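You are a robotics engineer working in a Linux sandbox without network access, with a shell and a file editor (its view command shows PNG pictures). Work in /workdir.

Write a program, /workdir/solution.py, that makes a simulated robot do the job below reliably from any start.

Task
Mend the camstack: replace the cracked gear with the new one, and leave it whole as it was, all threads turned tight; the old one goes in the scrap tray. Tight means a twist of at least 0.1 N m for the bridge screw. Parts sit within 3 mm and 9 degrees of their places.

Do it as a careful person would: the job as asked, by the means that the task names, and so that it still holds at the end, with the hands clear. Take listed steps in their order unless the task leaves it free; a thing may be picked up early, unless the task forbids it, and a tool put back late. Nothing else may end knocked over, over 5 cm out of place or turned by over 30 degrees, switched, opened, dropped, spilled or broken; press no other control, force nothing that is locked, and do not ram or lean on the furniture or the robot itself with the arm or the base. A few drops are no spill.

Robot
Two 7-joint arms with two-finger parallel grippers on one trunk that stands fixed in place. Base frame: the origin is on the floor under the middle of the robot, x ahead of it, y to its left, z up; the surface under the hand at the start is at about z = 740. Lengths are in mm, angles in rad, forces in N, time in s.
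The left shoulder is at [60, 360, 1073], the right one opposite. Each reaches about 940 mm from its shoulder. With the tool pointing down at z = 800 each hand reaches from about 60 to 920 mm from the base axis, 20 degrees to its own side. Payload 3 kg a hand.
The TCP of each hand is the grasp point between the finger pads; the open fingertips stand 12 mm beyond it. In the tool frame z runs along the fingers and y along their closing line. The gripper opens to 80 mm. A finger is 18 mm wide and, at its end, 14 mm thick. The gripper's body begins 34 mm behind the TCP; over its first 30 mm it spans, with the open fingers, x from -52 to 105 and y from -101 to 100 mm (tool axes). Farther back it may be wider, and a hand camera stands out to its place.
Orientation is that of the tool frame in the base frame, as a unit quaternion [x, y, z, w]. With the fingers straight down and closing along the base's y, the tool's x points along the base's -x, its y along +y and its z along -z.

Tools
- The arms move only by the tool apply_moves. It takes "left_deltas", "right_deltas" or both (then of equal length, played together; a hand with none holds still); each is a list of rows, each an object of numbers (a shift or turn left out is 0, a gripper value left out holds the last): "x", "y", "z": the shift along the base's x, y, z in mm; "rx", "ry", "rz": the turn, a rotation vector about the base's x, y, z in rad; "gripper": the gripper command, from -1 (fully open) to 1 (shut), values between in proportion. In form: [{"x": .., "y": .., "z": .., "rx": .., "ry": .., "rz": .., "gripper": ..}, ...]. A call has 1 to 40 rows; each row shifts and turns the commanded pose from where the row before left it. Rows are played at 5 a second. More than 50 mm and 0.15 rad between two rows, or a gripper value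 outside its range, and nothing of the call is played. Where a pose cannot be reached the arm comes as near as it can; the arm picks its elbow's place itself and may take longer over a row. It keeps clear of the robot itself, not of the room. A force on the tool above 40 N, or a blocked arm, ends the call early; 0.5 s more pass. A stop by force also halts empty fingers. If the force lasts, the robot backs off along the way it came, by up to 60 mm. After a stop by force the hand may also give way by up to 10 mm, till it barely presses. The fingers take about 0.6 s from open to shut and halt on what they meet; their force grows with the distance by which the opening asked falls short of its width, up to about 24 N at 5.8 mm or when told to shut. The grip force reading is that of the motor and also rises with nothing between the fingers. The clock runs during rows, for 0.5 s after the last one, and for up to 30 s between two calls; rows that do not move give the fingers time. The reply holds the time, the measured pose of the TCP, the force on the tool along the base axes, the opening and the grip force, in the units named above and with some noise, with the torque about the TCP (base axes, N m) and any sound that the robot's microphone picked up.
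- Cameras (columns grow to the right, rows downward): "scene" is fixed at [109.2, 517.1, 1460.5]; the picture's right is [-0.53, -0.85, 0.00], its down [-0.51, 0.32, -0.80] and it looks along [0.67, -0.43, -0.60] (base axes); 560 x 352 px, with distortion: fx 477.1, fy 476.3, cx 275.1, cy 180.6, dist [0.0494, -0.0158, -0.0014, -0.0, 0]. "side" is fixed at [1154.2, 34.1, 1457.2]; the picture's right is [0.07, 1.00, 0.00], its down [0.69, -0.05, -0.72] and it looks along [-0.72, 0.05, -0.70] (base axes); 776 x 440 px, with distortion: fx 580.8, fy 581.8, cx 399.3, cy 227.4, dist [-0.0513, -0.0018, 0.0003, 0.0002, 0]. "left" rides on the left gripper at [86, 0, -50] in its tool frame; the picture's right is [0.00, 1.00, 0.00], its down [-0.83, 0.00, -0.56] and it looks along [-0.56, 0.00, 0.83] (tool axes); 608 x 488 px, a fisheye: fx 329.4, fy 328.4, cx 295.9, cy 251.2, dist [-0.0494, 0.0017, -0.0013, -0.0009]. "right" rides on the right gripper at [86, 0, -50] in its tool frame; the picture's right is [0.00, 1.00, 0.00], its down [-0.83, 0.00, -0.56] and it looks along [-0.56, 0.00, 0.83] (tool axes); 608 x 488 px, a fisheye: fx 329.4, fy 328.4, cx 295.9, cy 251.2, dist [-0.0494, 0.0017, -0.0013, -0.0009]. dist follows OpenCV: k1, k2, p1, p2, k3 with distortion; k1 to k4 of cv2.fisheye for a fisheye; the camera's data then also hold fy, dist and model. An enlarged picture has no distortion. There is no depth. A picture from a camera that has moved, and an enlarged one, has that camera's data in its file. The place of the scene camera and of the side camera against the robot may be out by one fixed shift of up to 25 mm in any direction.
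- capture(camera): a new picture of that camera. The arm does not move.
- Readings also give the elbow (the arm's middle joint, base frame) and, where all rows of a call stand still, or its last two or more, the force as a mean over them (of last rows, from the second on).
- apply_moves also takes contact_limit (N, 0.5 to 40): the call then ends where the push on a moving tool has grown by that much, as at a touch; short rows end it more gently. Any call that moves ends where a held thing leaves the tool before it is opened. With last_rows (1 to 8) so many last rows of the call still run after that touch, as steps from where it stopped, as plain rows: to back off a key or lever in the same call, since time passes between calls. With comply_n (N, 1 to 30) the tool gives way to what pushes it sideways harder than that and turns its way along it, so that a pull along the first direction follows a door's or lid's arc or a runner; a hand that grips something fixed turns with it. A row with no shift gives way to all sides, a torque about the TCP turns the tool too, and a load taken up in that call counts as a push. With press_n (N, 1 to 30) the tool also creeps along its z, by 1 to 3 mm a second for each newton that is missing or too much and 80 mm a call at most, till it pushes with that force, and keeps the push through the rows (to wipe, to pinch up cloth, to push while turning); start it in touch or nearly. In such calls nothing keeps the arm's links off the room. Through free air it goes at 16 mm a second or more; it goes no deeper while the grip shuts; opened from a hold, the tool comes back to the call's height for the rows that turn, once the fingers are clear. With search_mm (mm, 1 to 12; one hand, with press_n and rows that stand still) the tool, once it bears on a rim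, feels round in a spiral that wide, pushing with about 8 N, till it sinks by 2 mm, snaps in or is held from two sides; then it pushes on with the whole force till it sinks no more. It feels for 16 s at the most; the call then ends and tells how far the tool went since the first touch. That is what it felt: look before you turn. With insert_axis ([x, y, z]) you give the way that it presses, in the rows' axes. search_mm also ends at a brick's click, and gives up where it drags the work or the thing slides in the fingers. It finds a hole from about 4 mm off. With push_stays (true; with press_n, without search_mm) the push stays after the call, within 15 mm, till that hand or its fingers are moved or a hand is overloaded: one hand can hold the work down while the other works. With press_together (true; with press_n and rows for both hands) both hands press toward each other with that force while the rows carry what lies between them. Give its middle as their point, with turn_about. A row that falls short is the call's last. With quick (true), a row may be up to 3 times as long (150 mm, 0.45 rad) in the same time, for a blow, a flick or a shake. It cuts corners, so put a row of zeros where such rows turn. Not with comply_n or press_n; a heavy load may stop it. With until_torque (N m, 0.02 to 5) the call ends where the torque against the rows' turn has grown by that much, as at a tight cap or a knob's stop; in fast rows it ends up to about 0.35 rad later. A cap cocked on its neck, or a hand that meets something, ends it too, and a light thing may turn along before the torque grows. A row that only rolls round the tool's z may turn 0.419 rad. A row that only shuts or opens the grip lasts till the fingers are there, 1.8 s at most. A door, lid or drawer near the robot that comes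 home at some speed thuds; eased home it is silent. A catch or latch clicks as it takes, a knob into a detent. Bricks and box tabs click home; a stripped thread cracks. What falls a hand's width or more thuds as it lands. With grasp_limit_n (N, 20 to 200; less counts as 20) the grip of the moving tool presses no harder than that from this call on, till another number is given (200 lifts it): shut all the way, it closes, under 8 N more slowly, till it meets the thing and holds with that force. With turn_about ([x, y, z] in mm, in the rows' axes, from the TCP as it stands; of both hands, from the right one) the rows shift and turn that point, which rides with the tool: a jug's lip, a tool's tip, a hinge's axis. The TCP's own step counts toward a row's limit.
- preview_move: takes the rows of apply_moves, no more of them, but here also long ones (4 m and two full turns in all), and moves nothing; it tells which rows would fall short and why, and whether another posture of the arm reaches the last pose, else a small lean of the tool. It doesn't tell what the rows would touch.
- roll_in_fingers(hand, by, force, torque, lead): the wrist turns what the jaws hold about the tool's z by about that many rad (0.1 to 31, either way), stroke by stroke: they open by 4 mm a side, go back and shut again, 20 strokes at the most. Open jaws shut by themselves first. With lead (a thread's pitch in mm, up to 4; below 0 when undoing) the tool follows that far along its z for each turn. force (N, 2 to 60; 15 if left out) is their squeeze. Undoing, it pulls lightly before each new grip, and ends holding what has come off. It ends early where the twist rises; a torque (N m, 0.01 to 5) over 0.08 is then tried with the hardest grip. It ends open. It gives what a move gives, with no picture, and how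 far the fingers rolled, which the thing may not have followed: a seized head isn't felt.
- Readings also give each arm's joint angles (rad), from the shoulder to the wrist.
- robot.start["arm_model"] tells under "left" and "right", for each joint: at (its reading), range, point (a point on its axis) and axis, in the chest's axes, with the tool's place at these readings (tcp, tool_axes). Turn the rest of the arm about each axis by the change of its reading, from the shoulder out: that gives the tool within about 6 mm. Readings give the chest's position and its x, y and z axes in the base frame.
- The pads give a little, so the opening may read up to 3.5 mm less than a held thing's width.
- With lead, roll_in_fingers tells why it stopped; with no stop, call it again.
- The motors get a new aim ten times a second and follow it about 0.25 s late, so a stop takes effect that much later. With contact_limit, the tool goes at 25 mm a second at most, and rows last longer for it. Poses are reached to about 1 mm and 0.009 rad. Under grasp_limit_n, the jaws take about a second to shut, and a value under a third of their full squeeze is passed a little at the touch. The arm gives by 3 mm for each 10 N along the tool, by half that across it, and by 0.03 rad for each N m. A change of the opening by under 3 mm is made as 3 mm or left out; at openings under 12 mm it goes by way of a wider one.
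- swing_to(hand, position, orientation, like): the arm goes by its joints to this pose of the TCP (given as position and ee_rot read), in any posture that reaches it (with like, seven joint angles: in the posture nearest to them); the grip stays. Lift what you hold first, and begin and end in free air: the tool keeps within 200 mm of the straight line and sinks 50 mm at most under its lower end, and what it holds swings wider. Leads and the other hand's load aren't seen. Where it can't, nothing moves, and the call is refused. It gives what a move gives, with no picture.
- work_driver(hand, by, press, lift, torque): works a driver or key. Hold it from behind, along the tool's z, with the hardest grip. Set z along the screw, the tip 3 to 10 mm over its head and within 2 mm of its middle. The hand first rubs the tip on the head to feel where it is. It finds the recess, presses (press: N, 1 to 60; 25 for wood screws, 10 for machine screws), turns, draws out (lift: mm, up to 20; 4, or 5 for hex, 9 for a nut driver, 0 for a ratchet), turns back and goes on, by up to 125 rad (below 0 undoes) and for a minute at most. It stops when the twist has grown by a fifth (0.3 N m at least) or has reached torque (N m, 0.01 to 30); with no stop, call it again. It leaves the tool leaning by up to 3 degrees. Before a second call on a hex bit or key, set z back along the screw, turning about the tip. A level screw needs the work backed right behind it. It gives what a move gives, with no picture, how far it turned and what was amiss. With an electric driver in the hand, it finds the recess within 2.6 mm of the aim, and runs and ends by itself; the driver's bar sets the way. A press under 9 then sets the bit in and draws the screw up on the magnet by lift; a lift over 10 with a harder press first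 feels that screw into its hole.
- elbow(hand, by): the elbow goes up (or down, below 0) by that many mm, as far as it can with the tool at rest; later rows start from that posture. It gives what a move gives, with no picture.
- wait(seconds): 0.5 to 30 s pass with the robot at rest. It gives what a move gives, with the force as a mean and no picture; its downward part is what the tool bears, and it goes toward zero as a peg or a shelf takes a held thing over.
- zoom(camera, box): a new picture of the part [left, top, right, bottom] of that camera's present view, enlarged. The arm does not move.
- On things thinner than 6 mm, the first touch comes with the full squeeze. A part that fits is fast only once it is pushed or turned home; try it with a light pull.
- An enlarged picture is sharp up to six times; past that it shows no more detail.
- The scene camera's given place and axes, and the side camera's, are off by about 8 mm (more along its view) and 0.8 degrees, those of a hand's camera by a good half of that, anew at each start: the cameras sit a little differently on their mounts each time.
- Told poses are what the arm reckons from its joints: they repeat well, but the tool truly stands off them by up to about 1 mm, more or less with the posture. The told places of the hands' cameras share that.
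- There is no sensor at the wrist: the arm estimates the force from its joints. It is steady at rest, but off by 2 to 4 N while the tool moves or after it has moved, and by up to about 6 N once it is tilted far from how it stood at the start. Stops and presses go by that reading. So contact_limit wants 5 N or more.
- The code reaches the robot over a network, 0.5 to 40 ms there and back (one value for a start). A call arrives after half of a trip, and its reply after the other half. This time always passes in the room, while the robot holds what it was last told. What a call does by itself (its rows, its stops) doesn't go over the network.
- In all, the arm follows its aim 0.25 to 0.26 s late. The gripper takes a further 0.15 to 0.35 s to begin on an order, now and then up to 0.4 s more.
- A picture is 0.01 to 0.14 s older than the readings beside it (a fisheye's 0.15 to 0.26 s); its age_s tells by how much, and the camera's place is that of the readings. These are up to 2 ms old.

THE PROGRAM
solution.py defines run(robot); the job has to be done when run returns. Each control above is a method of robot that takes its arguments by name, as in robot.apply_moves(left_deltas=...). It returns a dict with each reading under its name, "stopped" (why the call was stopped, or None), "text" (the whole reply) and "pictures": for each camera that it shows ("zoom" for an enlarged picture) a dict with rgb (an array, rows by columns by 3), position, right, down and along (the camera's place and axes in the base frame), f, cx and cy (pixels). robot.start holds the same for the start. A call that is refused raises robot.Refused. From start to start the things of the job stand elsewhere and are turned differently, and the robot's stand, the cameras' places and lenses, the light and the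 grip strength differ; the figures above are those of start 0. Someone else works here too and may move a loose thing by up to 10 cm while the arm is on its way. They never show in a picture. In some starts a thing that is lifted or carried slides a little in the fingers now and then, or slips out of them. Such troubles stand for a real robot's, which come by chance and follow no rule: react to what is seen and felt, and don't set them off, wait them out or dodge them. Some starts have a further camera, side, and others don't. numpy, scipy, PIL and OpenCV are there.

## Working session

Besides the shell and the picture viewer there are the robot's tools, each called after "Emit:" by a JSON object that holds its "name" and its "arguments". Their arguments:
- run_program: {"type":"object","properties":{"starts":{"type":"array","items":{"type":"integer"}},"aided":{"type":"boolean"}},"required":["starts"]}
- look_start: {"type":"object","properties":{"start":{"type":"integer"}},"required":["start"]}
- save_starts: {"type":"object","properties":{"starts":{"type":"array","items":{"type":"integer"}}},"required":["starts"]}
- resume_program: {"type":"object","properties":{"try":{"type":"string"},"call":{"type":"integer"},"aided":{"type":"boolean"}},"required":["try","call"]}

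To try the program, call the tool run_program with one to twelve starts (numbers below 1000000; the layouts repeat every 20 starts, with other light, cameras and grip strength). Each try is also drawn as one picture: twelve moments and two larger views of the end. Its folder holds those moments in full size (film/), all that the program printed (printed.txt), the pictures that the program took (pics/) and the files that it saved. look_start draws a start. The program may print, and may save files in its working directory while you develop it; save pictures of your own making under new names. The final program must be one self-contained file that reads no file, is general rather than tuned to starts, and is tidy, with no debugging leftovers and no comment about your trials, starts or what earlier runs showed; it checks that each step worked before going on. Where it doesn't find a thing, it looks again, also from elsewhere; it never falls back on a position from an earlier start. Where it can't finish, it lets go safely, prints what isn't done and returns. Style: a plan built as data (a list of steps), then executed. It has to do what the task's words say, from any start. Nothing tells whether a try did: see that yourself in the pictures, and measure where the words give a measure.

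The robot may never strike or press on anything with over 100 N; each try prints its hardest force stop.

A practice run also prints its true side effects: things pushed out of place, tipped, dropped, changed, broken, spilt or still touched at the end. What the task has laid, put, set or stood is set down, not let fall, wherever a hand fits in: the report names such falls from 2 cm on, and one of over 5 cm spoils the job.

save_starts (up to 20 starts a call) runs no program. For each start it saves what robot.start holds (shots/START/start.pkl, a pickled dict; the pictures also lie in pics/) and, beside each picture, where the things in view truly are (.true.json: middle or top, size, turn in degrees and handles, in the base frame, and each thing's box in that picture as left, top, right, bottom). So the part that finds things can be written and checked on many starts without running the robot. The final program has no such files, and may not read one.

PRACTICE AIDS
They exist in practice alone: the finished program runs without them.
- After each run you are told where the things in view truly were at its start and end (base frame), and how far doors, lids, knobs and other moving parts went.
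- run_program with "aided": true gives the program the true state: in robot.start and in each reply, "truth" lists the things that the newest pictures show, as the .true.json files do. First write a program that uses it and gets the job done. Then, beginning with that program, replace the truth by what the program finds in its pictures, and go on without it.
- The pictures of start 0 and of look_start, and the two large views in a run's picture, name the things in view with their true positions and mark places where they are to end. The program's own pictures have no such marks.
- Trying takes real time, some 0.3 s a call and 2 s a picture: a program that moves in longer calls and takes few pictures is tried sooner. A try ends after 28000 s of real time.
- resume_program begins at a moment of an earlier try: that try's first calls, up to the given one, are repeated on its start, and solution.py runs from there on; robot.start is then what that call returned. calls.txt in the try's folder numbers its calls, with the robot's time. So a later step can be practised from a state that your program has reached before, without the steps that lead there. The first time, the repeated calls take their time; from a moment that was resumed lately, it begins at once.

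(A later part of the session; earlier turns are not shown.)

```bash
cd /workdir; cat src/e_worker*
```

```text
# ---------------------------------------------------------------- finding and moving things

WORK_AREA = (np.arange(330, 1010, 5), np.arange(-500, 540, 5))
LOOKOUTS = [("left", (590, 230, 1090), 0), ("right", (620, -230, 1090), 0), ("left", (680, 20, 1070), -90),
            ("right", (680, -120, 1070), 90), ("left", (500, 200, 1050), -160), ("right", (500, -200, 1050), 160)]
LEFT_SIDE, BOTH_REACH, RIGHT_SIDE = (560, 260), (540, 20), (620, -280)   # things are set aside near these
HOVER = 90.0       # the hand looks at a thing from this far before it takes it
CARRY = 115.0      # on the way, everything stays this high over the table
LEAST_BEND = 0.22  # things are set aside where the wrist stays bent by this much
SEEN = 0.6         # this much of an outline has to show,
IN_HAND = 0.45     # or this much where fingers or other things hide some of it;
CERTAIN = 0.72     # with this much no other guess is tried
SLIDES = [pose((0, 0, out), (0, tilt, 0)) for out in (0, 3, 6) for tilt in (0, 0.08, -0.08, 0.2, -0.2)]
TILTS = [(0, 0, 0), (0, 0.08, 0), (0, -0.08, 0), (0.08, 0, 0), (-0.08, 0, 0), (0, 0.16, 0), (0, -0.16, 0)]


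class Worker:
    """Finds things on the table, takes them and puts them down."""

    def __init__(self, robot):
        readings = dict(robot.start)
        self.left, self.right = self.hands = [Hand(robot, name, readings) for name in ("left", "right")]
        self.table = 740.0
        self.places = {}         # where the things lie that no hand holds
        self.strayed = set()     # those that may no longer be there
        self.missed = Counter()  # how often each grip has failed

    def other(self, hand):
        return self.right if hand is self.left else self.left

    def holder(self, shape):
        return next((hand for hand in self.hands if hand.load is shape), None)

    def is_on_shaft(self, shape):
        return shape in self.places and norm((self.places[shape] - self.places[FRAME])[:2, 3]) < 8

    def is_upside_down(self, shape):
        hand = self.holder(shape)
        return shape in TURNING_GRIPS and (FINGERS_DOWN @ hand.held if hand else self.places[shape])[2, 2] < 0

    def on_table(self, shape, place):
        """The nearest pose in which the thing lies flat on the table."""
        return flat_pose((*place[:2, 3], self.table), yaw_of(place)) @ (shape.flip if place[2, 2] < 0 else shape.lying)

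    def lies_flat(self, shape, place):
        return norm(carry(place, shape.corners) - carry(self.on_table(shape, place), shape.corners)).max() < 5

    # ----- room

    def clearance(self, points, ignoring=()):
        """The distance from the points to the nearest thing."""
        gaps = [99.0]
        for shape, place in self.places.items():
            if shape not in ignoring and shape not in self.strayed:
                local = carry(inverse(place), points)
                gaps += [norm(local - np.clip(local, low, high)).min() for low, high in shape.solids]
        return min(gaps)

    def merit(self, hand, tool, opening, ignoring=()):
        """How good a pose is for taking or leaving a thing; None if the hand cannot go there."""
        headroom = carry(tool, HAND_BODY)[:, 2].min() - self.table
        if headroom < 2.5 or not hand.reaches(tool):
            return None
        hull = np.vstack([HAND_BODY, fingers(opening)])
        room = self.clearance(np.vstack([carry(tool, hull - UP * back) for back in (0, 20, 40, 65, HOVER)]), ignoring)
        if room < 2.5:
            return None
        return min(room, headroom, 12) - 25 * norm(yaw_and_lean(tool)[1]) - abs(hand.wrist_angle(tool))

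    def best_target(self, hand, held, opening, targets, ignoring=()):
        """Of poses for a held thing, the one at which the hand has most room, or None."""
        return best((self.merit(hand, target @ inverse(held), opening, ignoring), target) for target in targets)

    def best_grip(self, shape, hands, grips, targets=None):
        """The best hand and grip for a lying thing that also serve at one of the targets, or None."""
        place = self.places[shape]
        grips = [grip for grip in grips if carry(place @ grip.tool, fingers(grip.opening))[:, 2].min() > self.table]
        rated = [(self.merit(hand, place @ grip.tool, grip.opening, [shape]), hand, grip)
                 for hand in hands for grip in grips]
        rated = [(merit - grip.cost - 6 * self.missed[grip] - 20 * bool(hand.load), hand, grip)
                 for merit, hand, grip in rated if merit is not None]
        for _, hand, grip in sorted(rated, key=lambda choice: -choice[0]):
            if not targets or self.best_target(hand, inverse(grip.tool), grip.width + 6, targets, [shape]) is not None:
                return hand, grip
        return None

    # ----- moving about

    def go(self, hand, goal, **how):
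        arrived = hand.move(goal, **how) or not hand.readings["stopped"] and hand.move(goal, **how)
        stopped = hand.readings["stopped"]
        self.check_loads()
        if not arrived:
            if not stopped:
                self.untangle(hand)
            raise Failed(f"the {hand.name} hand did not get to its aim ({stopped or 'it fell short'})")

    def untangle(self, hand):
        """Lift the hand clear and swing the arm out of a posture in which its joints are at their ends."""
        hand.move(at_height(hand.tool, hand.parked[2, 3]))
        if carry(hand.tool, hand.hull)[:, 2].min() > self.table + CARRY + 50:
            hand.swing(hand.parked)

    def check_loads(self):
        if "left the tool" in (self.left.readings["stopped"] or ""):
            self.left.call("wait", seconds=1.5)
        for hand in self.hands:
            if hand.load and hand.width < 0.6 * hand.grip.width:
                shape, hand.load = hand.load, None
                self.places[shape] = hand.tool @ hand.held
                self.strayed.add(shape)
                hand.open_to(hand.grip.opening)
                raise Failed(f"the {shape.name} has left the fingers")

    def travel(self, hand, goal, opening=None, alone=True):
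        """Go up, across and down to goal, after the other hand has made way."""
        if alone:
            self.park(self.other(hand))
        hull, start = hand.hull, hand.tool
        if norm((goal - start)[:2, 3]) < 10 and norm(turn_between(start, goal)) < 0.05:
            return self.go(hand, goal, opening=opening)
        height = self.table + CARRY - min((hull @ tool[2, :3]).min() for tool in hand.path(start, goal))
        first, last = [at_height(tool, max(tool[2, 3], height)) for tool in (start, goal)]
        for detour in (0, 70, 140):
            route = [first, shifted(first, (-detour, 0, 0)), shifted(last, (-detour, 0, 0)), last]
            poses = [tool for a, b in zip(route, route[1:]) for tool in hand.path(a, b)[1:-1]]
            if not poses or self.clearance(np.vstack([carry(tool, hull) for tool in poses])) > 8:
                break
        route = [start, *route, goal]
        for before, tool in zip(route, route[1:]):
            if not np.allclose(before, tool):
                self.go(hand, tool, opening=opening)

    def park(self, hand):
        if norm((hand.tool - hand.parked)[:3, 3]) > 30:
            self.travel(hand, hand.parked, alone=False)

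    def clear_hands(self):
        for hand in self.hands:
            self.park(hand)

    # ----- looking at what is known

    def inspect(self, hand, shape, guesses, reach, swing, axes=np.eye(3)[:2], freedom=FLAT, least=SEEN):
        """The thing's pose near one of the guesses, from an enlarged picture, or None if it is not there."""
        view = hand.zoom(np.vstack([carry(guess, shape.corners) for guess in guesses]), reach)
        found = None
        for guess in guesses:
            place = refine([view], shape, search(view, shape, guess, reach, swing, axes), freedom)
            score = support(view, shape, place)
            if score > least:
                found, least = place, score + 0.02
            if score > CERTAIN:
                break
        return found

    def calibrate(self, name):
        """Measure how a hand's camera sits on its mount, from where the finger pads show in its picture."""
        hand = getattr(self, name)
        tool, camera = hand.tool, hand.tool @ hand.mount
        guesses = [shifted(tool, depth * camera[:3, 2]) for depth in sorted(range(-36, 37, 3), key=abs)]
        place = self.inspect(hand, PADS, guesses, 18, 0, camera[:3, :2].T, (5, 5, 5, 0, 0, 0.02), CERTAIN)
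        if place is None:
            self.go(hand, shifted(tool, (0, 40 * hand.side, 0)), opening=80)
            raise Failed("the finger pads could not be made out")
        hand.mount = inverse(place) @ camera

    def look_again(self, hand, shape):
        """Measure a thing from close by, and give up the present aim if it has been moved."""
        before = self.places[shape]
        if self.is_on_shaft(shape):
            place = self.inspect(hand, shape.mounted or shape, [before], 2, 0.05, least=IN_HAND)
        else:
            least = SEEN if self.lies_flat(shape, before) else IN_HAND
            place = self.inspect(hand, shape, [before], 6 + 6 * shape.grain, 0.2, least=least)
        if place is None:
            self.strayed.add(shape)
            raise Failed(f"the {shape.name} is not where it was")
        self.places[shape] = at_height(place, before[2, 3])

    def look_in_hand(self, hand):
        """Measure how the load sits in the fingers, which always hold it midway between them."""
        tool = hand.tool
        freedom = (3, 3, 3, 0, 0.05, 0.05) if hand.load is DRIVER else (5, 5, 5, 0.1, 0.1, 0.2)
        guesses = [tool @ slide @ hand.held for slide in SLIDES]
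        place = self.inspect(hand, hand.load, guesses, 6, 0.12, tool[:3, :2].T, freedom, IN_HAND)
        if place is not None:
            held = inverse(tool) @ place
            hand.held = shifted(held, (0, -carry(held, hand.grip.tool[:3, 3])[1], 0))

    def look_at_tip(self, hand):
        """Measure where the tip of a load that is held from behind has got to, across the tool's axis."""
        tool, before = hand.tool, hand.tip
        guesses = [tool @ pose(turn=tilt) @ pose(before) for tilt in TILTS]
        swing = 0.35 if hand.load is DRIVER else 0
        place = self.inspect(hand, hand.load.tip_shape, guesses, 8, swing, tool[:3, :2].T, (2, 2, 0, 0.1, 0.1, swing),
                             IN_HAND)
        if place is None:
            raise Failed(f"the tip of the {hand.load.name} could not be made out")
        tip = carry(inverse(tool), place[:3, 3])
        hand.held = pose(turn=np.cross(unit(before), unit(tip))) @ hand.held
        hand.held = shifted(hand.held, tip - hand.tip)

    # ----- searching

    def overviews(self, lookouts):
        """Goes from one lookout to the next, and yields the hand and its picture there."""
        for name, position, yaw in lookouts:
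            hand = getattr(self, name)
            self.travel(hand, tool_pose(position, radians(yaw)), hand.wide_open)
            yield hand, hand.capture()

    def colour_maps(self, view, shape):
        mat = grid(range(470, 820, 5), range(-300, 300, 5), self.table)
        mat = np.nanmedian(sample(logarithm(view.rgb), view.project(mat), np.nan), axis=(0, 1))
        return {colour: likeness(view, mat, colour) for colour in shape.patches}

    def spot(self, hand, view, shape):
        """Search a whole picture for a thing that lies flat on the table; tells whether it was found."""
        yaws = shape.yaws(0.5 if shape in (LEAFLET, CAMSTACK) else shape.period / 2)
        yaws += yaw_of(self.places.get(shape, pose()))
        for score, guess in candidates(view, self.colour_maps(view, shape), shape, grid(*WORK_AREA, self.table), yaws, 3):
            if score > 0.4:
                place = self.inspect(hand, shape, [guess], 12 + 8 * shape.grain, min(shape.yaw_step, shape.period / 2))
                if place is not None:
                    self.places[shape] = self.on_table(shape, place)
                    self.strayed.discard(shape)
                    return True
        return False

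    def survey(self, shapes):
        """Look for things from one lookout after another; returns those that were not found."""
        for hand, view in self.overviews(LOOKOUTS):
            shapes = [shape for shape in shapes if not self.spot(hand, view, shape)]
            if not shapes:
                break
        return shapes

    def examine(self, shape, centre):
        """Look from two sides for a thing that lies anyhow with its middle near centre; tells whether it is there."""
        point = centre[:3, 3]
        for back, hand in product((0, 60, 120), self.hands if point[1] > -80 else self.hands[::-1]):
            tools = [hand.aimed(point + (-back, 0, 120), turn=turn) for turn in (-0.9, 0.9)]
            if all(self.merit(hand, tool, 80) is not None for tool in tools):
                break
        else:
            return False
        views = []
        for tool in tools:
            self.travel(hand, tool, hand.wide_open)
            views.append(hand.zoom(carry(centre, shape.corners - shape.middle), 9 * shape.cell))
        score, place = max(((np.mean([support(view, shape, place) for view in views]), place)
                            for place in tumbled_poses(views, shape, centre)), key=lambda pair: pair[0])
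        middle = carry(place, shape.middle)
        is_another = any(norm(carry(self.places[other], other.middle) - middle) < 9
                         for other in self.places.keys() - self.strayed - {shape})
        if is_another or score < (IN_HAND if shape.blank and middle[2] < self.table + TRAY_RIM else SEEN):
            return False
        self.places[shape] = self.on_table(shape, place) if self.lies_flat(shape, place) else place
        self.strayed.discard(shape)
        return True

    def perches(self, shape):
        """The points high above the table at which a fallen thing may have been caught."""
        return []

    def uncovered(self, view, shapes):
        """For each pixel, 0 where one of these things shows and else 1."""
        image = np.ones(view.rgb.shape[:2], np.float32)
        for shape in shapes:
            pixels = view.project(carry(self.places[shape], shape.edges[:, :3]))
            cv2.fillConvexPoly(image, cv2.convexHull(np.int32(pixels)), 0)
        return image

    def suspects(self, view, shape):
        """The poses near which a fallen thing's middle may be, going by the colours in a picture, with scores."""
        if shape is FALLEN_SCREW:
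            places = grid(*[np.arange(axis[0], axis[-1], 2) for axis in WORK_AREA], self.table + 5)
            free = self.uncovered(view, self.places.keys() - self.strayed - {FRAME})
            return specks(view, places, sample(free, view.project(places)), 3)
        free = self.uncovered(view, self.places.keys() & {LEAFLET})
        maps = {colour: image * free for colour, image in self.colour_maps(view, shape).items() if colour != "mat"}
        maps["mat"] = 1 - np.max(list(maps.values()), axis=0)
        yaws = shape.yaws(shape.period / 2)
        high = [candidates(view, maps, shape, point[None, None], yaws, 1)[0] for point in self.perches(shape)]
        low = candidates(view, maps, shape, grid(*WORK_AREA, self.table + 6), yaws, 4)
        return [(score, shifted(guess, UP * rise)) for found, rise in ((high, 0), (low, 12)) for score, guess in found]

    def hunt(self, shape):
        """Search for a thing that may have fallen, and may lie on or among others; tells whether it was found."""
        last = self.places[shape][:3, 3]
        for _, view in self.overviews(sorted(LOOKOUTS, key=lambda lookout: norm(last - lookout[1]))):
            if any(score > 0.3 and self.examine(shape, centre) for score, centre in self.suspects(view, shape)):
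                return True
        return False

    def find(self, shape):
        fallen = shape in self.places and shape.tumbles
        if not any(self.hunt(shape) if fallen else not self.survey([shape]) for _ in range(2)):
            raise Lost(f"the {shape.name} is nowhere to be seen")

    def find_strayed(self):
        while self.strayed:
            self.find(min(self.strayed, key=lambda shape: (bool(shape.tumbles), shape.name)))

    def forget_strayed(self):
        self.strayed.clear()

    # ----- taking and putting

    def pick(self, hand, shape, grip):
        if hand.load:
            self.set_aside(hand)
        back = pose((0, 0, -HOVER))
        self.travel(hand, self.places[shape] @ grip.tool @ back, grip.opening + 7)
        self.missed[grip] += 1
        self.look_again(hand, shape)
        tool = self.places[shape] @ grip.tool
        self.go(hand, tool @ pose((0, 0, -45)), opening=grip.opening)
        hand.move(tool, touch=16 if self.is_on_shaft(shape) else 8)
        if norm((hand.tool - tool)[:3, 3]) < 3:
            hand.open_to(0)
        if abs(hand.width - grip.width) > 3:
            self.strayed.add(shape)
            hand.open_to(grip.opening)
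            self.go(hand, hand.tool @ back)
            raise Failed(f"the fingers did not get hold of the {shape.name}")
        self.missed.clear()
        hand.load, hand.grip = shape, grip
        hand.held = inverse(hand.tool) @ self.places.pop(shape)

    def let_go(self, hand):
        """Open the fingers a little and draw them back."""
        self.places[hand.load] = hand.tool @ hand.held
        hand.load = None
        hand.open_to(hand.width + 7)
        self.go(hand, hand.tool @ pose((0, 0, -HOVER)), step=25)

    def put(self, hand, target):
        """Set the load down at target, or on whatever bears it a little above that."""
        shape = hand.load
        self.travel(hand, shifted(target @ inverse(hand.held), UP * 40))
        self.look_in_hand(hand)
        tool = target @ inverse(hand.held)
        if hand.move(shifted(tool, UP * 10), step=5, touch=6):
            hand.move(shifted(tool, UP * -6), step=2, touch=6)
        self.check_loads()
        if hand.tool[2, 3] > tool[2, 3] + 8:
            self.go(hand, shifted(tool, UP * 60))
            self.strayed.update(thing for thing in (*ANY_GRIPS, BLOCK, TRAY)
                                if thing in self.places and not self.is_on_shaft(thing))
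            raise Failed(f"something is in the way of the {shape.name}")
        self.let_go(hand)
        self.places[shape] = target
        self.look_again(hand, shape)

    def set_aside(self, hand):
        """Put the load on a free spot of the table, where the hand that will want it can take it again."""
        shape, place = hand.load, hand.tool @ hand.held
        resting, yaw = shape.lying, yaw_of(place)
        if shape is DRIVER:
            user, grips, near, yaw = self.right, SHAFT_GRIPS, RIGHT_SIDE, pi / 2
        elif shape is FALLEN_SCREW:
            user, grips, near = self.right, SHANK_GRIPS[:1], BOTH_REACH
        elif self.is_upside_down(shape):
            user, grips, near, resting = self.right, TURNING_GRIPS[shape], BOTH_REACH, shape.flip
        elif shape is OLD_GEAR:
            user, grips, near = self.right, FITTING_GRIPS[shape], BOTH_REACH
        else:
            user, grips = self.left, FITTING_GRIPS[shape]
            near = LEFT_SIDE if hand is user else BOTH_REACH
        spots = grid(*WORK_AREA, self.table)[26::4, ::4].reshape(-1, 3)
        spots = spots[np.argsort(norm(spots[:, :2] - near))]
        for room, spot, turn in product((36, 18), spots, (0, 0.4, 0.8, -0.8, 1.6, -1.6)):
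            target = flat_pose(spot, yaw + hand.side * turn) @ resting
            tool = target @ inverse(hand.held)
            if hand.reaches(tool) and hand.wrist_bend(tool) > LEAST_BEND \
                    and self.clearance(carry(target, shape.footprint)) > room \
                    and self.merit(hand, tool, hand.grip.opening) is not None \
                    and any(self.merit(user, target @ grip.tool, grip.opening + 8) is not None
                            for grip in grips if not grip.cost):
                return self.put(hand, target)
        raise Failed(f"there is no room for the {shape.name}")

    def empty_hands(self):
        for hand in self.hands:
            if hand.load:
                self.set_aside(hand)

    def drag(self, shape):
        """Press the fingertips on a thing that no grip fits, and draw it off what it leans on, toward more room."""
        place = self.places[shape]
        normal = place[:3, 2] * np.sign(place[2, 2])
        top = carry(place, shape.middle) + UP * min(np.ptp(shape.corners, axis=0) / (2 * abs(place[2, :3]) + 1e-6))
        tools = [tool_pose(top, yaw, -lean * heading(yaw)) @ pose((0, 0, -FINGERTIP))
                 for yaw in np.radians(ALL_ROUND) for lean in (0, 0.35, 0.7)]
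        choice = best((self.merit(hand, tool, 0, [shape]), (hand, tool)) for hand in self.hands for tool in tools)
        if choice is None:
            raise Failed(f"no hand can get at the {shape.name}")
        hand, tool = choice
        points = carry(place, shape.footprint)
        way = best((self.clearance(points + 35 * way + UP * 8, [shape]) + 40 * way @ normal - 3 * way[0], way)
                   for way in (np.r_[heading(yaw), 0] for yaw in np.radians(ALL_ROUND)))
        if hand.load:
            self.set_aside(hand)
        self.travel(hand, tool @ pose((0, 0, -HOVER)), 0)
        self.go(hand, tool @ pose((0, 0, -25)))
        hand.move(tool @ pose((0, 0, 12)), step=2, touch=6)
        hand.move(shifted(hand.tool, 35 * way), step=3, touch=15)
        self.strayed.add(shape)
        self.go(hand, hand.tool @ pose((0, 0, -HOVER)))
        raise Failed(f"the {shape.name} first had to be drawn clear")

    def move_aside(self, shape):
        """Take a thing in any way, unless a hand has it, and set it aside."""
        if not self.holder(shape):
            hand, grip = self.best_grip(shape, self.hands, ANY_GRIPS[shape]) or self.drag(shape)
            self.pick(hand, shape, grip)
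        self.set_aside(self.holder(shape))

    def take(self, shape, hands, grips, targets=None):
        """Pick a thing up with one of these hands and grips; if none serves where it is, it is first set aside."""
        if self.holder(shape) or not self.best_grip(shape, hands, grips, targets):
            self.move_aside(shape)
        choice = self.best_grip(shape, hands, grips, targets)
        if not choice:
            raise Failed(f"the {shape.name} cannot be taken as it has to be")
        self.pick(choice[0], shape, choice[1])

    def fetch(self, shape, hand, grips):
        """See to it that the hand holds the thing with one of these grips."""
        if hand.load is not shape or hand.grip not in grips:
            self.take(shape, [hand], grips)

    def deliver(self, shape, targets):
        """Put the thing down at the first of these groups of poses that a hand can serve."""
        everywhere = [target for group in targets for target in group]
        hand = self.holder(shape)
        if not hand or self.best_target(hand, hand.held, hand.width + 7, everywhere) is None:
            self.take(shape, self.hands, ANY_GRIPS[shape], everywhere)
            hand = self.holder(shape)
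        for group in targets:
            target = self.best_target(hand, hand.held, hand.width + 7, group)
            if target is not None:
                return self.put(hand, target)
        raise Failed(f"the {shape.name} cannot be put in its place")

    def hand_over(self, giver, shape, place, grip):
        """The other hand takes the giver's load, a shape at place, with grip; then both draw back."""
        taker = self.other(giver)
        tool, back = place @ grip.tool, pose((0, 0, -70))
        self.travel(taker, tool @ back, grip.opening + 6, alone=False)
        taker.move(tool, touch=8)
        if norm((taker.tool - tool)[:3, 3]) < 3:
            taker.open_to(0)
        if abs(taker.width - grip.width) > 2.5:
            taker.open_to(grip.opening + 6)
            self.go(taker, tool @ back)
            raise Failed(f"the {taker.name} hand did not get hold of the {shape.name}")
        taker.load, taker.grip, taker.held, giver.load = shape, grip, inverse(grip.tool), None
        giver.open_to(giver.grip.opening)
        self.go(giver, giver.tool @ back)
        self.go(taker, tool @ back)
        self.park(giver)
```

```bash
cd /workdir; cat src/f_job*
```

```text
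# ---------------------------------------------------------------- the job

# The height of each part's underside on the camstack.
SEATS = {BRIDGE: BRIDGE_SEAT, OLD_GEAR: GEAR_SEAT, NEW_GEAR: GEAR_SEAT,
         **{cam: GEAR_SEAT + GEAR_HEIGHT + CAM_HEIGHT * level for level, cam in enumerate(reversed(CAMS))}}
TAKE_OFF_GRIPS = {**{shape: FITTING_GRIPS[shape][0] for shape in (BRIDGE, *CAMS)},
                  CAMS[-1]: grip_from_behind(CAMS[-1], 17), OLD_GEAR: grip_from_behind(OLD_GEAR, 12.5)}
# Each screw's hole in the bridge and in the block, and how deep its tip goes in before it is turned.
HOLES = {screw: {BRIDGE: np.array([0, side * SCREW_Y, BRIDGE_HEIGHT]), BLOCK: np.array([side * BLOCK_HOLE, 0, BLOCK_HEIGHT])}
         for screw, side in zip(SCREWS, (1, -1))}
HOLE_DEPTHS = {BRIDGE: BRIDGE_HEIGHT, BLOCK: 8.5}
BRIDGE_PLAY = radians(1.5)
FINGERTIPS = (0, 0, FINGERTIP)
HANDOVER = tool_pose((560, -20, 950), radians(-70), pi / 2 * heading(radians(110)))
FACING_HANDOVER = tool_pose((0, 0, 0), radians(20), pi / 2 * heading(radians(-70)))
SCREW_HANDOVER = flat_pose(HANDOVER[:3, 3], radians(-70))
FITTING_POSTURE = tool_pose((0, 0, 0), -pi / 2)


class Job(Worker):
    """The steps of the job. After a failure each can be run again."""

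    def __init__(self, robot):
        super().__init__(robot)
        self.driver_home = None

    def seat(self, shape):
        return shifted(self.places[FRAME], UP * SEATS[shape])

    def hole(self, screw):
        return carry(self.seat(BRIDGE), HOLES[screw][BRIDGE])

    def feel(self, point, probe):
        """Lower a point of the left tool onto the work near point; returns how much higher it touches, or None."""
        hand = self.left
        self.travel(hand, hand.aimed(point + UP * 14, probe), None if hand.load else 0)
        missed = hand.move(shifted(hand.tool, UP * -22), step=1.5, touch=6)
        height = carry(hand.tool, probe)[2] - point[2]
        self.go(hand, shifted(hand.tool, UP * 8))
        return None if missed else height

    def set_tip_over(self, work, place, spot):
        """Bring the tip of the left hand's load over a spot of the work, which lies at place.

        The tip's depth is felt near the work's middle, where that does not swivel it. Then the tip is
        measured against the work in one view. The threads do not follow the bridge within its play.
        """
        hand, beside = self.left, carry(place, np.clip(spot, -BLOCK_HEIGHT, BLOCK_HEIGHT))
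        self.travel(hand, hand.aimed(beside + UP * 20, hand.tip))
        self.look_at_tip(hand)
        height = self.feel(beside, hand.tip)
        if height is not None:
            hand.held = shifted(hand.held, UP * height)
            self.look_at_tip(hand)
            place = self.inspect(hand, work, [place], 4, 0.05, least=IN_HAND)
        if height is None or place is None:
            self.strayed.add(work)
            raise Failed(f"the {work.name} is not where it was")
        askew = wrap(yaw_of(place) - yaw_of(self.places[FRAME]), pi) if work is BRIDGE else 0
        spot = carry(place @ flat_pose((0, 0, 0), -np.clip(askew, -BRIDGE_PLAY, BRIDGE_PLAY)), spot)
        self.go(hand, hand.aimed(spot + UP * 10, hand.tip))
        return place

    def lower_to(self, z, slack, step):
        """Lower the left hand's load, feeling round for the opening if it bears too early; tells whether it went in."""
        hand = self.left
        hand.move(at_height(hand.tool, z), step=step, touch=6)
        self.check_loads()
        if hand.tool[2, 3] > z + slack:
            hand.play([{}] * 10, press_n=8, search_mm=3)
            hand.move(at_height(hand.tool, z), step=step, touch=6)
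            self.check_loads()
        return hand.tool[2, 3] <= z + slack

    # ----- getting to know the workplace

    def measure_camstack(self):
        """Feel the camstack's height, then fit its pose and the left camera's to pictures from above."""
        hand, views = self.left, []
        guess = self.places[CAMSTACK]
        height = self.feel(carry(guess, (0, SCREW_Y / 2, BRIDGE_TOP)), FINGERTIPS)
        if height is None:
            self.strayed.add(CAMSTACK)
            raise Failed("the camstack is not where it was seen")
        self.table = guess[2, 3] + height
        guess = at_height(guess, self.table)
        for height in (25, 70, 140):
            point = carry(guess, (0, 0, BRIDGE_TOP + height))
            self.go(hand, hand.aimed(point, turn=wrap(yaw_of(guess) - pi / 2 - hand.easy_yaw(point))), opening=80)
            views.append(hand.capture())
        place, mount = calibration(views, search(views[1], CAMSTACK, guess, 12, 0.06))
        if min(support(replace(view, mount=mount), CAMSTACK, place) for view in views) < IN_HAND:
            self.strayed.add(CAMSTACK)
            raise Failed("the pictures of the camstack do not agree")
        del self.places[CAMSTACK]
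        self.places[FRAME], hand.mount = place, mount
        self.places.update({part: self.seat(part) for part in SEATS if part is not NEW_GEAR})

    def find_the_rest(self):
        for shape in self.survey([LEAFLET, BLOCK, NEW_GEAR, TRAY, DRIVER]):
            if shape is not LEAFLET:
                self.find(shape)

    def find(self, shape):
        """A screw that stands in neither of its holes has fallen."""
        if shape not in SCREWS:
            return super().find(shape)
        self.find(BLOCK)
        for work in (BLOCK, BRIDGE):
            place = self.standing(shape, work)
            self.travel(self.left, place @ SCREW_GRIP.tool @ pose((0, 0, -HOVER)), self.left.wide_open)
            found = self.inspect(self.left, shape, [place], 6, 0)
            if found is not None:
                self.places[shape] = at_height(found, place[2, 3])
                break
        else:
            self.places[FALLEN_SCREW] = self.places.pop(shape)
            self.strayed.add(FALLEN_SCREW)
        self.strayed.discard(shape)

    def perches(self, shape):
        """A part may have fallen back onto the shaft."""
        if shape not in SEATS:
            return []
        return [carry(self.places[FRAME], UP * z) for z in (SEATS[shape] + shape.middle[2], BRIDGE_TOP)]

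    def hunt(self, shape):
        if self.holder(DRIVER):
            self.set_aside(self.holder(DRIVER))
        found = super().hunt(shape)
        if found and shape in SEATS and self.is_seated(shape):
            self.places[shape] = self.seat(shape)
        return found

    def set_aside(self, hand):
        """A screw goes into the block, and the screwdriver by way of the right hand."""
        if hand.load in SCREWS:
            self.stand_in(hand.load, BLOCK)
        elif hand.grip is WORKING_GRIP:
            self.give_driver_back()
            super().set_aside(self.right)
        else:
            super().set_aside(hand)

    # ----- the screwdriver

    def pick(self, hand, shape, grip):
        super().pick(hand, shape, grip)
        if shape is DRIVER and self.driver_home is None:
            self.driver_home = self.on_table(DRIVER, hand.tool @ hand.held)

    def hanging_driver(self):
        """The pose in which the screwdriver goes from hand to hand: tip down in the right one."""
        place = HANDOVER @ self.right.held
        return pose(place[:3, 3], np.cross(place[:3, 0], -UP)) @ pose(-place[:3, 3]) @ place

    def has_driver(self):
        return self.left.load is DRIVER and self.left.grip is WORKING_GRIP

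    def take_driver(self):
        """The right hand holds the screwdriver up by its shaft, and the left takes it from behind."""
        left, right = self.hands
        if self.has_driver():
            return
        if left.load:
            self.set_aside(left)
        self.fetch(DRIVER, right, SHAFT_GRIPS)
        self.travel(right, HANDOVER)
        self.look_in_hand(right)
        self.go(right, self.hanging_driver() @ inverse(right.held))
        place = right.tool @ right.held
        point, across = carry(place, (PALM - DRIVER_END, 0, 0)), atan2(place[1, 1], place[0, 1]) - pi / 2
        tool = left.aimed(point, turn=wrap(across - left.easy_yaw(point), pi))
        self.travel(left, shifted(tool, UP * 65), WORKING_GRIP.opening, alone=False)
        self.go(left, shifted(tool, UP * 55))
        left.move(shifted(tool, UP * -8), step=4, touch=6)
        self.check_loads()
        if abs(left.tool[2, 3] - point[2]) < 9:
            left.open_to(0)
        if abs(left.width - WORKING_GRIP.width) > 3:
            left.open_to(WORKING_GRIP.opening)
            self.go(left, shifted(tool, UP * 65))
            raise Failed("the left hand did not get hold of the screwdriver")
        left.load, left.held = DRIVER, inverse(left.tool) @ at_height(place, left.tool[2, 3] + PALM - DRIVER_END)
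        left.grip, right.load = WORKING_GRIP, None
        right.open_to(30)
        self.go(right, right.tool @ pose((0, 0, -80)))

    def give_driver_back(self):
        """The right hand takes the screwdriver by its shaft again, in the way that suits its place on the table."""
        left, right = self.hands
        if not self.has_driver():
            return
        grip = best((self.merit(right, self.driver_home @ grip.tool, grip.opening) or -99, grip) for grip in SHAFT_GRIPS)
        right.held = inverse(grip.tool)
        place = self.hanging_driver()
        self.travel(left, place @ inverse(left.held))
        self.look_at_tip(left)
        self.go(left, place @ inverse(left.held))
        self.hand_over(left, DRIVER, place, grip)

    def drive(self, screw, by, torque):
        """Turn a screw with the screwdriver; returns why that stopped."""
        hand = self.left
        self.take_driver()
        self.set_tip_over(BRIDGE, self.seat(BRIDGE), HOLES[screw][BRIDGE])
        if norm(hand.tip[:2]) > 10:
            self.give_driver_back()
            raise Failed("the screwdriver sits askew in the fingers")
        stopped = hand.call("work_driver", hand="left", by=by, press=10, lift=4, torque=torque)["stopped"]
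        self.go(hand, shifted(hand.tool, UP * 30))
        hand.unwind()
        return stopped or ""

    def loosen(self, screw):
        stopped = self.drive(screw, -3, 1.0)
        if stopped:
            raise Failed(f"the {screw.name} was not loosened ({stopped})")

    def tighten(self, screw):
        stopped = self.drive(screw, 9, 0.3)
        if "twist" not in stopped:
            raise Failed(f"the {screw.name} is not tight yet ({stopped or 'it still turns'})")

    def put_driver_home(self):
        """Lay the screwdriver where it was, or a little nearer if that is beyond the reach."""
        self.give_driver_back()
        home = self.driver_home
        nearer = self.right.bearing(home[:3, 3]) + pi
        self.deliver(DRIVER, [[home]] + [[shifted(home, (*distance * heading(nearer + turn), 0))
                                          for turn in (0, -0.6, 0.6, -1.2, 1.2)] for distance in (14, 28)])

    # ----- the screws between the fingers

    def screw_height(self, screw):
        """How far the screw stands above its seat, as the fingertips feel it."""
        height = self.feel(self.hole(screw) + UP * HEAD_HEIGHT, FINGERTIPS)
        if height is None or height < -HEAD_HEIGHT / 2:
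            raise Failed(f"the {screw.name} is not in its hole")
        return height

    def roll_screw(self, screw, height, **how):
        """Take the head with the fingertips and roll it; if it comes out, the hand keeps it."""
        hand = self.left
        tool = hand.aimed(self.hole(screw) + UP * np.clip(height - 1, 0.9, 3.4), FINGERTIPS)
        self.go(hand, shifted(tool, UP * 10), opening=SCREW_GRIP.opening + 8)
        hand.move(tool, step=2, touch=6)
        if "come off" in (hand.call("roll_in_fingers", hand="left", **how)["stopped"] or ""):
            self.places.pop(screw, None)
            hand.load, hand.grip, hand.held = screw, SCREW_GRIP, inverse(SCREW_GRIP.tool)
        else:
            hand.open_to(SCREW_GRIP.opening)
        self.go(hand, shifted(hand.tool, UP * 25), step=6)
        hand.unwind()

    def unscrew(self, screw):
        """Turn a loosened screw out of its thread."""
        before = -PITCH
        for _ in range(5):
            height = self.screw_height(screw)
            if height < min(before + PITCH / 2, 3):
                self.loosen(screw)
                break
            self.roll_screw(screw, height, by=-31, force=25, lead=-PITCH)
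            if self.left.load is screw:
                return
            before = height
        raise Failed(f"the {screw.name} has not come out")

    def standing(self, screw, work):
        """The pose of a screw that stands in its hole in the work."""
        tip = carry(self.places[work], HOLES[screw][work] - UP * HOLE_DEPTHS[work])
        return flat_pose(tip, self.left.easy_yaw(tip))

    def stands_in(self, screw, work):
        return screw in self.places and norm((self.places[screw] - self.standing(screw, work))[:3, 3]) < 5

    def stand_in(self, screw, work):
        """Set the screw in the left hand into its hole in the work."""
        hand = self.left
        if work is BLOCK:
            self.travel(hand, hand.aimed(self.places[BLOCK][:3, 3] + UP * HOVER))
            self.look_again(hand, BLOCK)
        self.places[work] = self.set_tip_over(work, self.places[work], HOLES[screw][work])
        z = hand.tool[2, 3] - 10 - HOLE_DEPTHS[work]
        if not self.lower_to(z - 4, 6, step=1.5) or hand.tool[2, 3] < z - 1.5:
            self.go(hand, at_height(hand.tool, z + 30), step=6)
            raise Failed(f"the {screw.name} does not go into the {work.name}")
        self.let_go(hand)
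        self.places[screw] = self.standing(screw, work)

    def take_screw(self, screw):
        """See to it that the left hand holds a screw by its head; a fallen one is held up for it by the right hand."""
        left, right = self.hands
        if left.load is screw:
            return
        if FALLEN_SCREW in self.places or self.holder(FALLEN_SCREW):
            self.fetch(FALLEN_SCREW, right, SHANK_GRIPS[:1])
            upright = SCREW_HANDOVER @ pose(UP * SCREW_LENGTH / 2, (0, pi / 2, 0))
            self.travel(right, upright @ inverse(right.held))
            self.hand_over(right, screw, SCREW_HANDOVER, SCREW_GRIP)
        elif screw in self.places:
            self.pick(left, screw, SCREW_GRIP)
            self.go(left, shifted(left.tool, UP * 25), step=6)
        else:
            self.empty_hands()
            self.unscrew(screw)

    def take_out(self, screw):
        """Unscrew a screw and stand it in the block."""
        if not self.stands_in(screw, BLOCK):
            self.take_screw(screw)
            self.stand_in(screw, BLOCK)
        self.look_again(self.left, screw)

    def put_in(self, screw):
        """Take a screw from the block and stand it in the bridge."""
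        self.put_on(BRIDGE)
        if not self.stands_in(screw, BRIDGE):
            self.take_screw(screw)
            self.stand_in(screw, BRIDGE)
        try:
            self.screw_height(screw)
        except Failed:
            self.strayed.add(screw)
            raise

    def run_in(self, screw):
        """Turn a screw down till less than a turn is left."""
        for _ in range(5):
            height = self.screw_height(screw)
            if height < PITCH:
                return
            self.roll_screw(screw, height, by=min(31, 2 * pi * height / PITCH + 3), force=15, lead=PITCH, torque=0.05)
        raise Failed(f"the {screw.name} does not go in")

    # ----- the parts on the shaft

    def is_seated(self, shape):
        if not self.is_on_shaft(shape):
            return False
        off = inverse(self.seat(shape)) @ self.places[shape]
        twist = abs(wrap(yaw_of(off), shape.period)) * shape.corners.max()
        return norm(off[:3, 3]) < 4 and twist < 3.5 and off[2, 2] > cos(radians(7))

    def lies_free(self, shape):
        place = self.places[shape]
        return self.lies_flat(shape, place) and self.clearance(carry(place, shape.footprint), [shape]) > 15

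    def take_off(self, shape):
        """Lift a part off the shaft, and see to it that it lies flat and free on the table."""
        hand = self.left
        if self.is_on_shaft(shape):
            if self.is_seated(shape) and shape in TAKE_OFF_GRIPS:
                grip = TAKE_OFF_GRIPS[shape]
            else:
                _, grip = self.best_grip(shape, [hand], ANY_GRIPS[shape]) or self.drag(shape)
            lift = self.table + BRIDGE_TOP + 12 - carry(self.places[shape], shape.corners)[:, 2].min()
            self.pick(hand, shape, grip)
            self.go(hand, shifted(hand.tool, UP * lift), step=6)
        if self.holder(shape) or not self.lies_free(shape):
            self.move_aside(shape)

    def turn_over(self, shape):
        """The right hand holds out a part that lay upside down, and the left takes it from the other side."""
        left, right = self.hands
        if left.load not in (None, shape):
            self.set_aside(left)
        self.fetch(shape, right, TURNING_GRIPS[shape])
        self.travel(right, HANDOVER)
        self.look_in_hand(right)
        place = right.tool @ right.held
        self.hand_over(right, shape, place, nearest_grip(place, FITTING_GRIPS[shape], FACING_HANDOVER))

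    def put_on(self, shape):
        """Lower a part over the shaft as far as the palm allows, and let it slide onto its seat."""
        hand = self.left
        if self.is_seated(shape):
            return
        if self.is_on_shaft(shape):
            self.take_off(shape)
        if self.is_upside_down(shape):
            self.turn_over(shape)
        self.fetch(shape, hand, FITTING_GRIPS[shape])
        seats = [self.seat(shape) @ flat_pose((0, 0, 0), yaw) for yaw in np.arange(0, 6, shape.period)]
        seat = min(seats, key=lambda place: norm(turn_between(place @ inverse(hand.held), FITTING_POSTURE)))
        above = at_height(seat, self.table + BRIDGE_TOP + 9)
        self.travel(hand, above @ inverse(hand.held))
        self.look_in_hand(hand)
        self.go(hand, above @ inverse(hand.held))
        tool = seat @ inverse(hand.held)
        lowest = max(tool[2, 3] - 1, self.table + BRIDGE_TOP - PALM + 1.5)
        if not self.lower_to(lowest, 3, step=3):
            self.go(hand, above @ inverse(hand.held), step=10)
            self.set_aside(hand)
            raise Failed(f"the {shape.name} does not go onto the shaft")
        self.let_go(hand)
        self.places[shape] = seat
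        self.look_again(hand, shape)
        if not self.is_seated(shape):
            raise Failed(f"the {shape.name} is not on its seat")

    def scrap_old_gear(self):
        self.find(TRAY)
        if not self.is_scrapped():
            floor = shifted(self.places[TRAY], UP * TRAY_FLOOR)
            self.deliver(OLD_GEAR, [[floor @ flat_pose((0, 0, 0), yaw) @ side for yaw in np.radians(ALL_ROUND)
                                     for side in (OLD_GEAR.lying, OLD_GEAR.flip)]])
            self.find(TRAY)
        if not self.is_scrapped():
            raise Failed("the cracked gear does not lie in the tray")

    def is_scrapped(self):
        return OLD_GEAR in self.places and \
            all(abs(carry(inverse(self.places[TRAY]) @ self.places[OLD_GEAR], OLD_GEAR.middle)) < (32, 28, 17))

    # ----- the end

    def check_screws(self):
        for screw in SCREWS:
            if self.screw_height(screw) > 0.7:
                raise Failed(f"the {screw.name} stands above its seat")


PLAN = [
    ("calibrate the left camera", Job.calibrate, "left"),
    ("calibrate the right camera", Job.calibrate, "right"),
    ("find the camstack", Job.find, CAMSTACK),
    ("measure the camstack", Job.measure_camstack),
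    ("find the other things", Job.find_the_rest),
    *[(f"loosen the {screw.name}", Job.loosen, screw) for screw in SCREWS],
    *[(f"take out the {screw.name}", Job.take_out, screw) for screw in SCREWS],
    *[(f"take off the {part.name}", Job.take_off, part) for part in (BRIDGE, *CAMS, OLD_GEAR)],
    *[(f"put on the {part.name}", Job.put_on, part) for part in (NEW_GEAR, *reversed(CAMS), BRIDGE)],
    *[(f"{verb} the {screw.name}", action, screw) for screw in SCREWS
      for verb, action in (("put in", Job.put_in), ("run in", Job.run_in))],
    *[(f"tighten the {screw.name}", Job.tighten, screw) for screw in SCREWS],
    ("put the screwdriver back", Job.put_driver_home),
    ("put the cracked gear in the scrap tray", Job.scrap_old_gear),
    ("check that the screws are down", Job.check_screws),
    ("move the hands clear", Job.clear_hands),
]
WINDING_UP = [("lay down what the hands hold", Job.empty_hands), ("move the hands clear", Job.clear_hands)]
TRIES = 10


def attempt(robot, job, text, action, *arguments):
    """Run one step, again after each failure; tells whether it was done."""
    for _ in range(TRIES):
        try:
            job.find_strayed()
            action(job, *arguments)
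            return True
        except (Failed, robot.Refused) as trouble:
            print(f"{text}: {trouble}")
            if isinstance(trouble, Lost):
                break
    job.forget_strayed()
    return False


def run(robot):
    job = Job(robot)
    for number, step in enumerate(PLAN):
        if not attempt(robot, job, *step):
            for last_step in WINDING_UP:
                attempt(robot, job, *last_step)
            print("Not done: " + "; ".join(text for text, *_ in PLAN[number:-1]))
            return
    print("The camstack is mended.")
```

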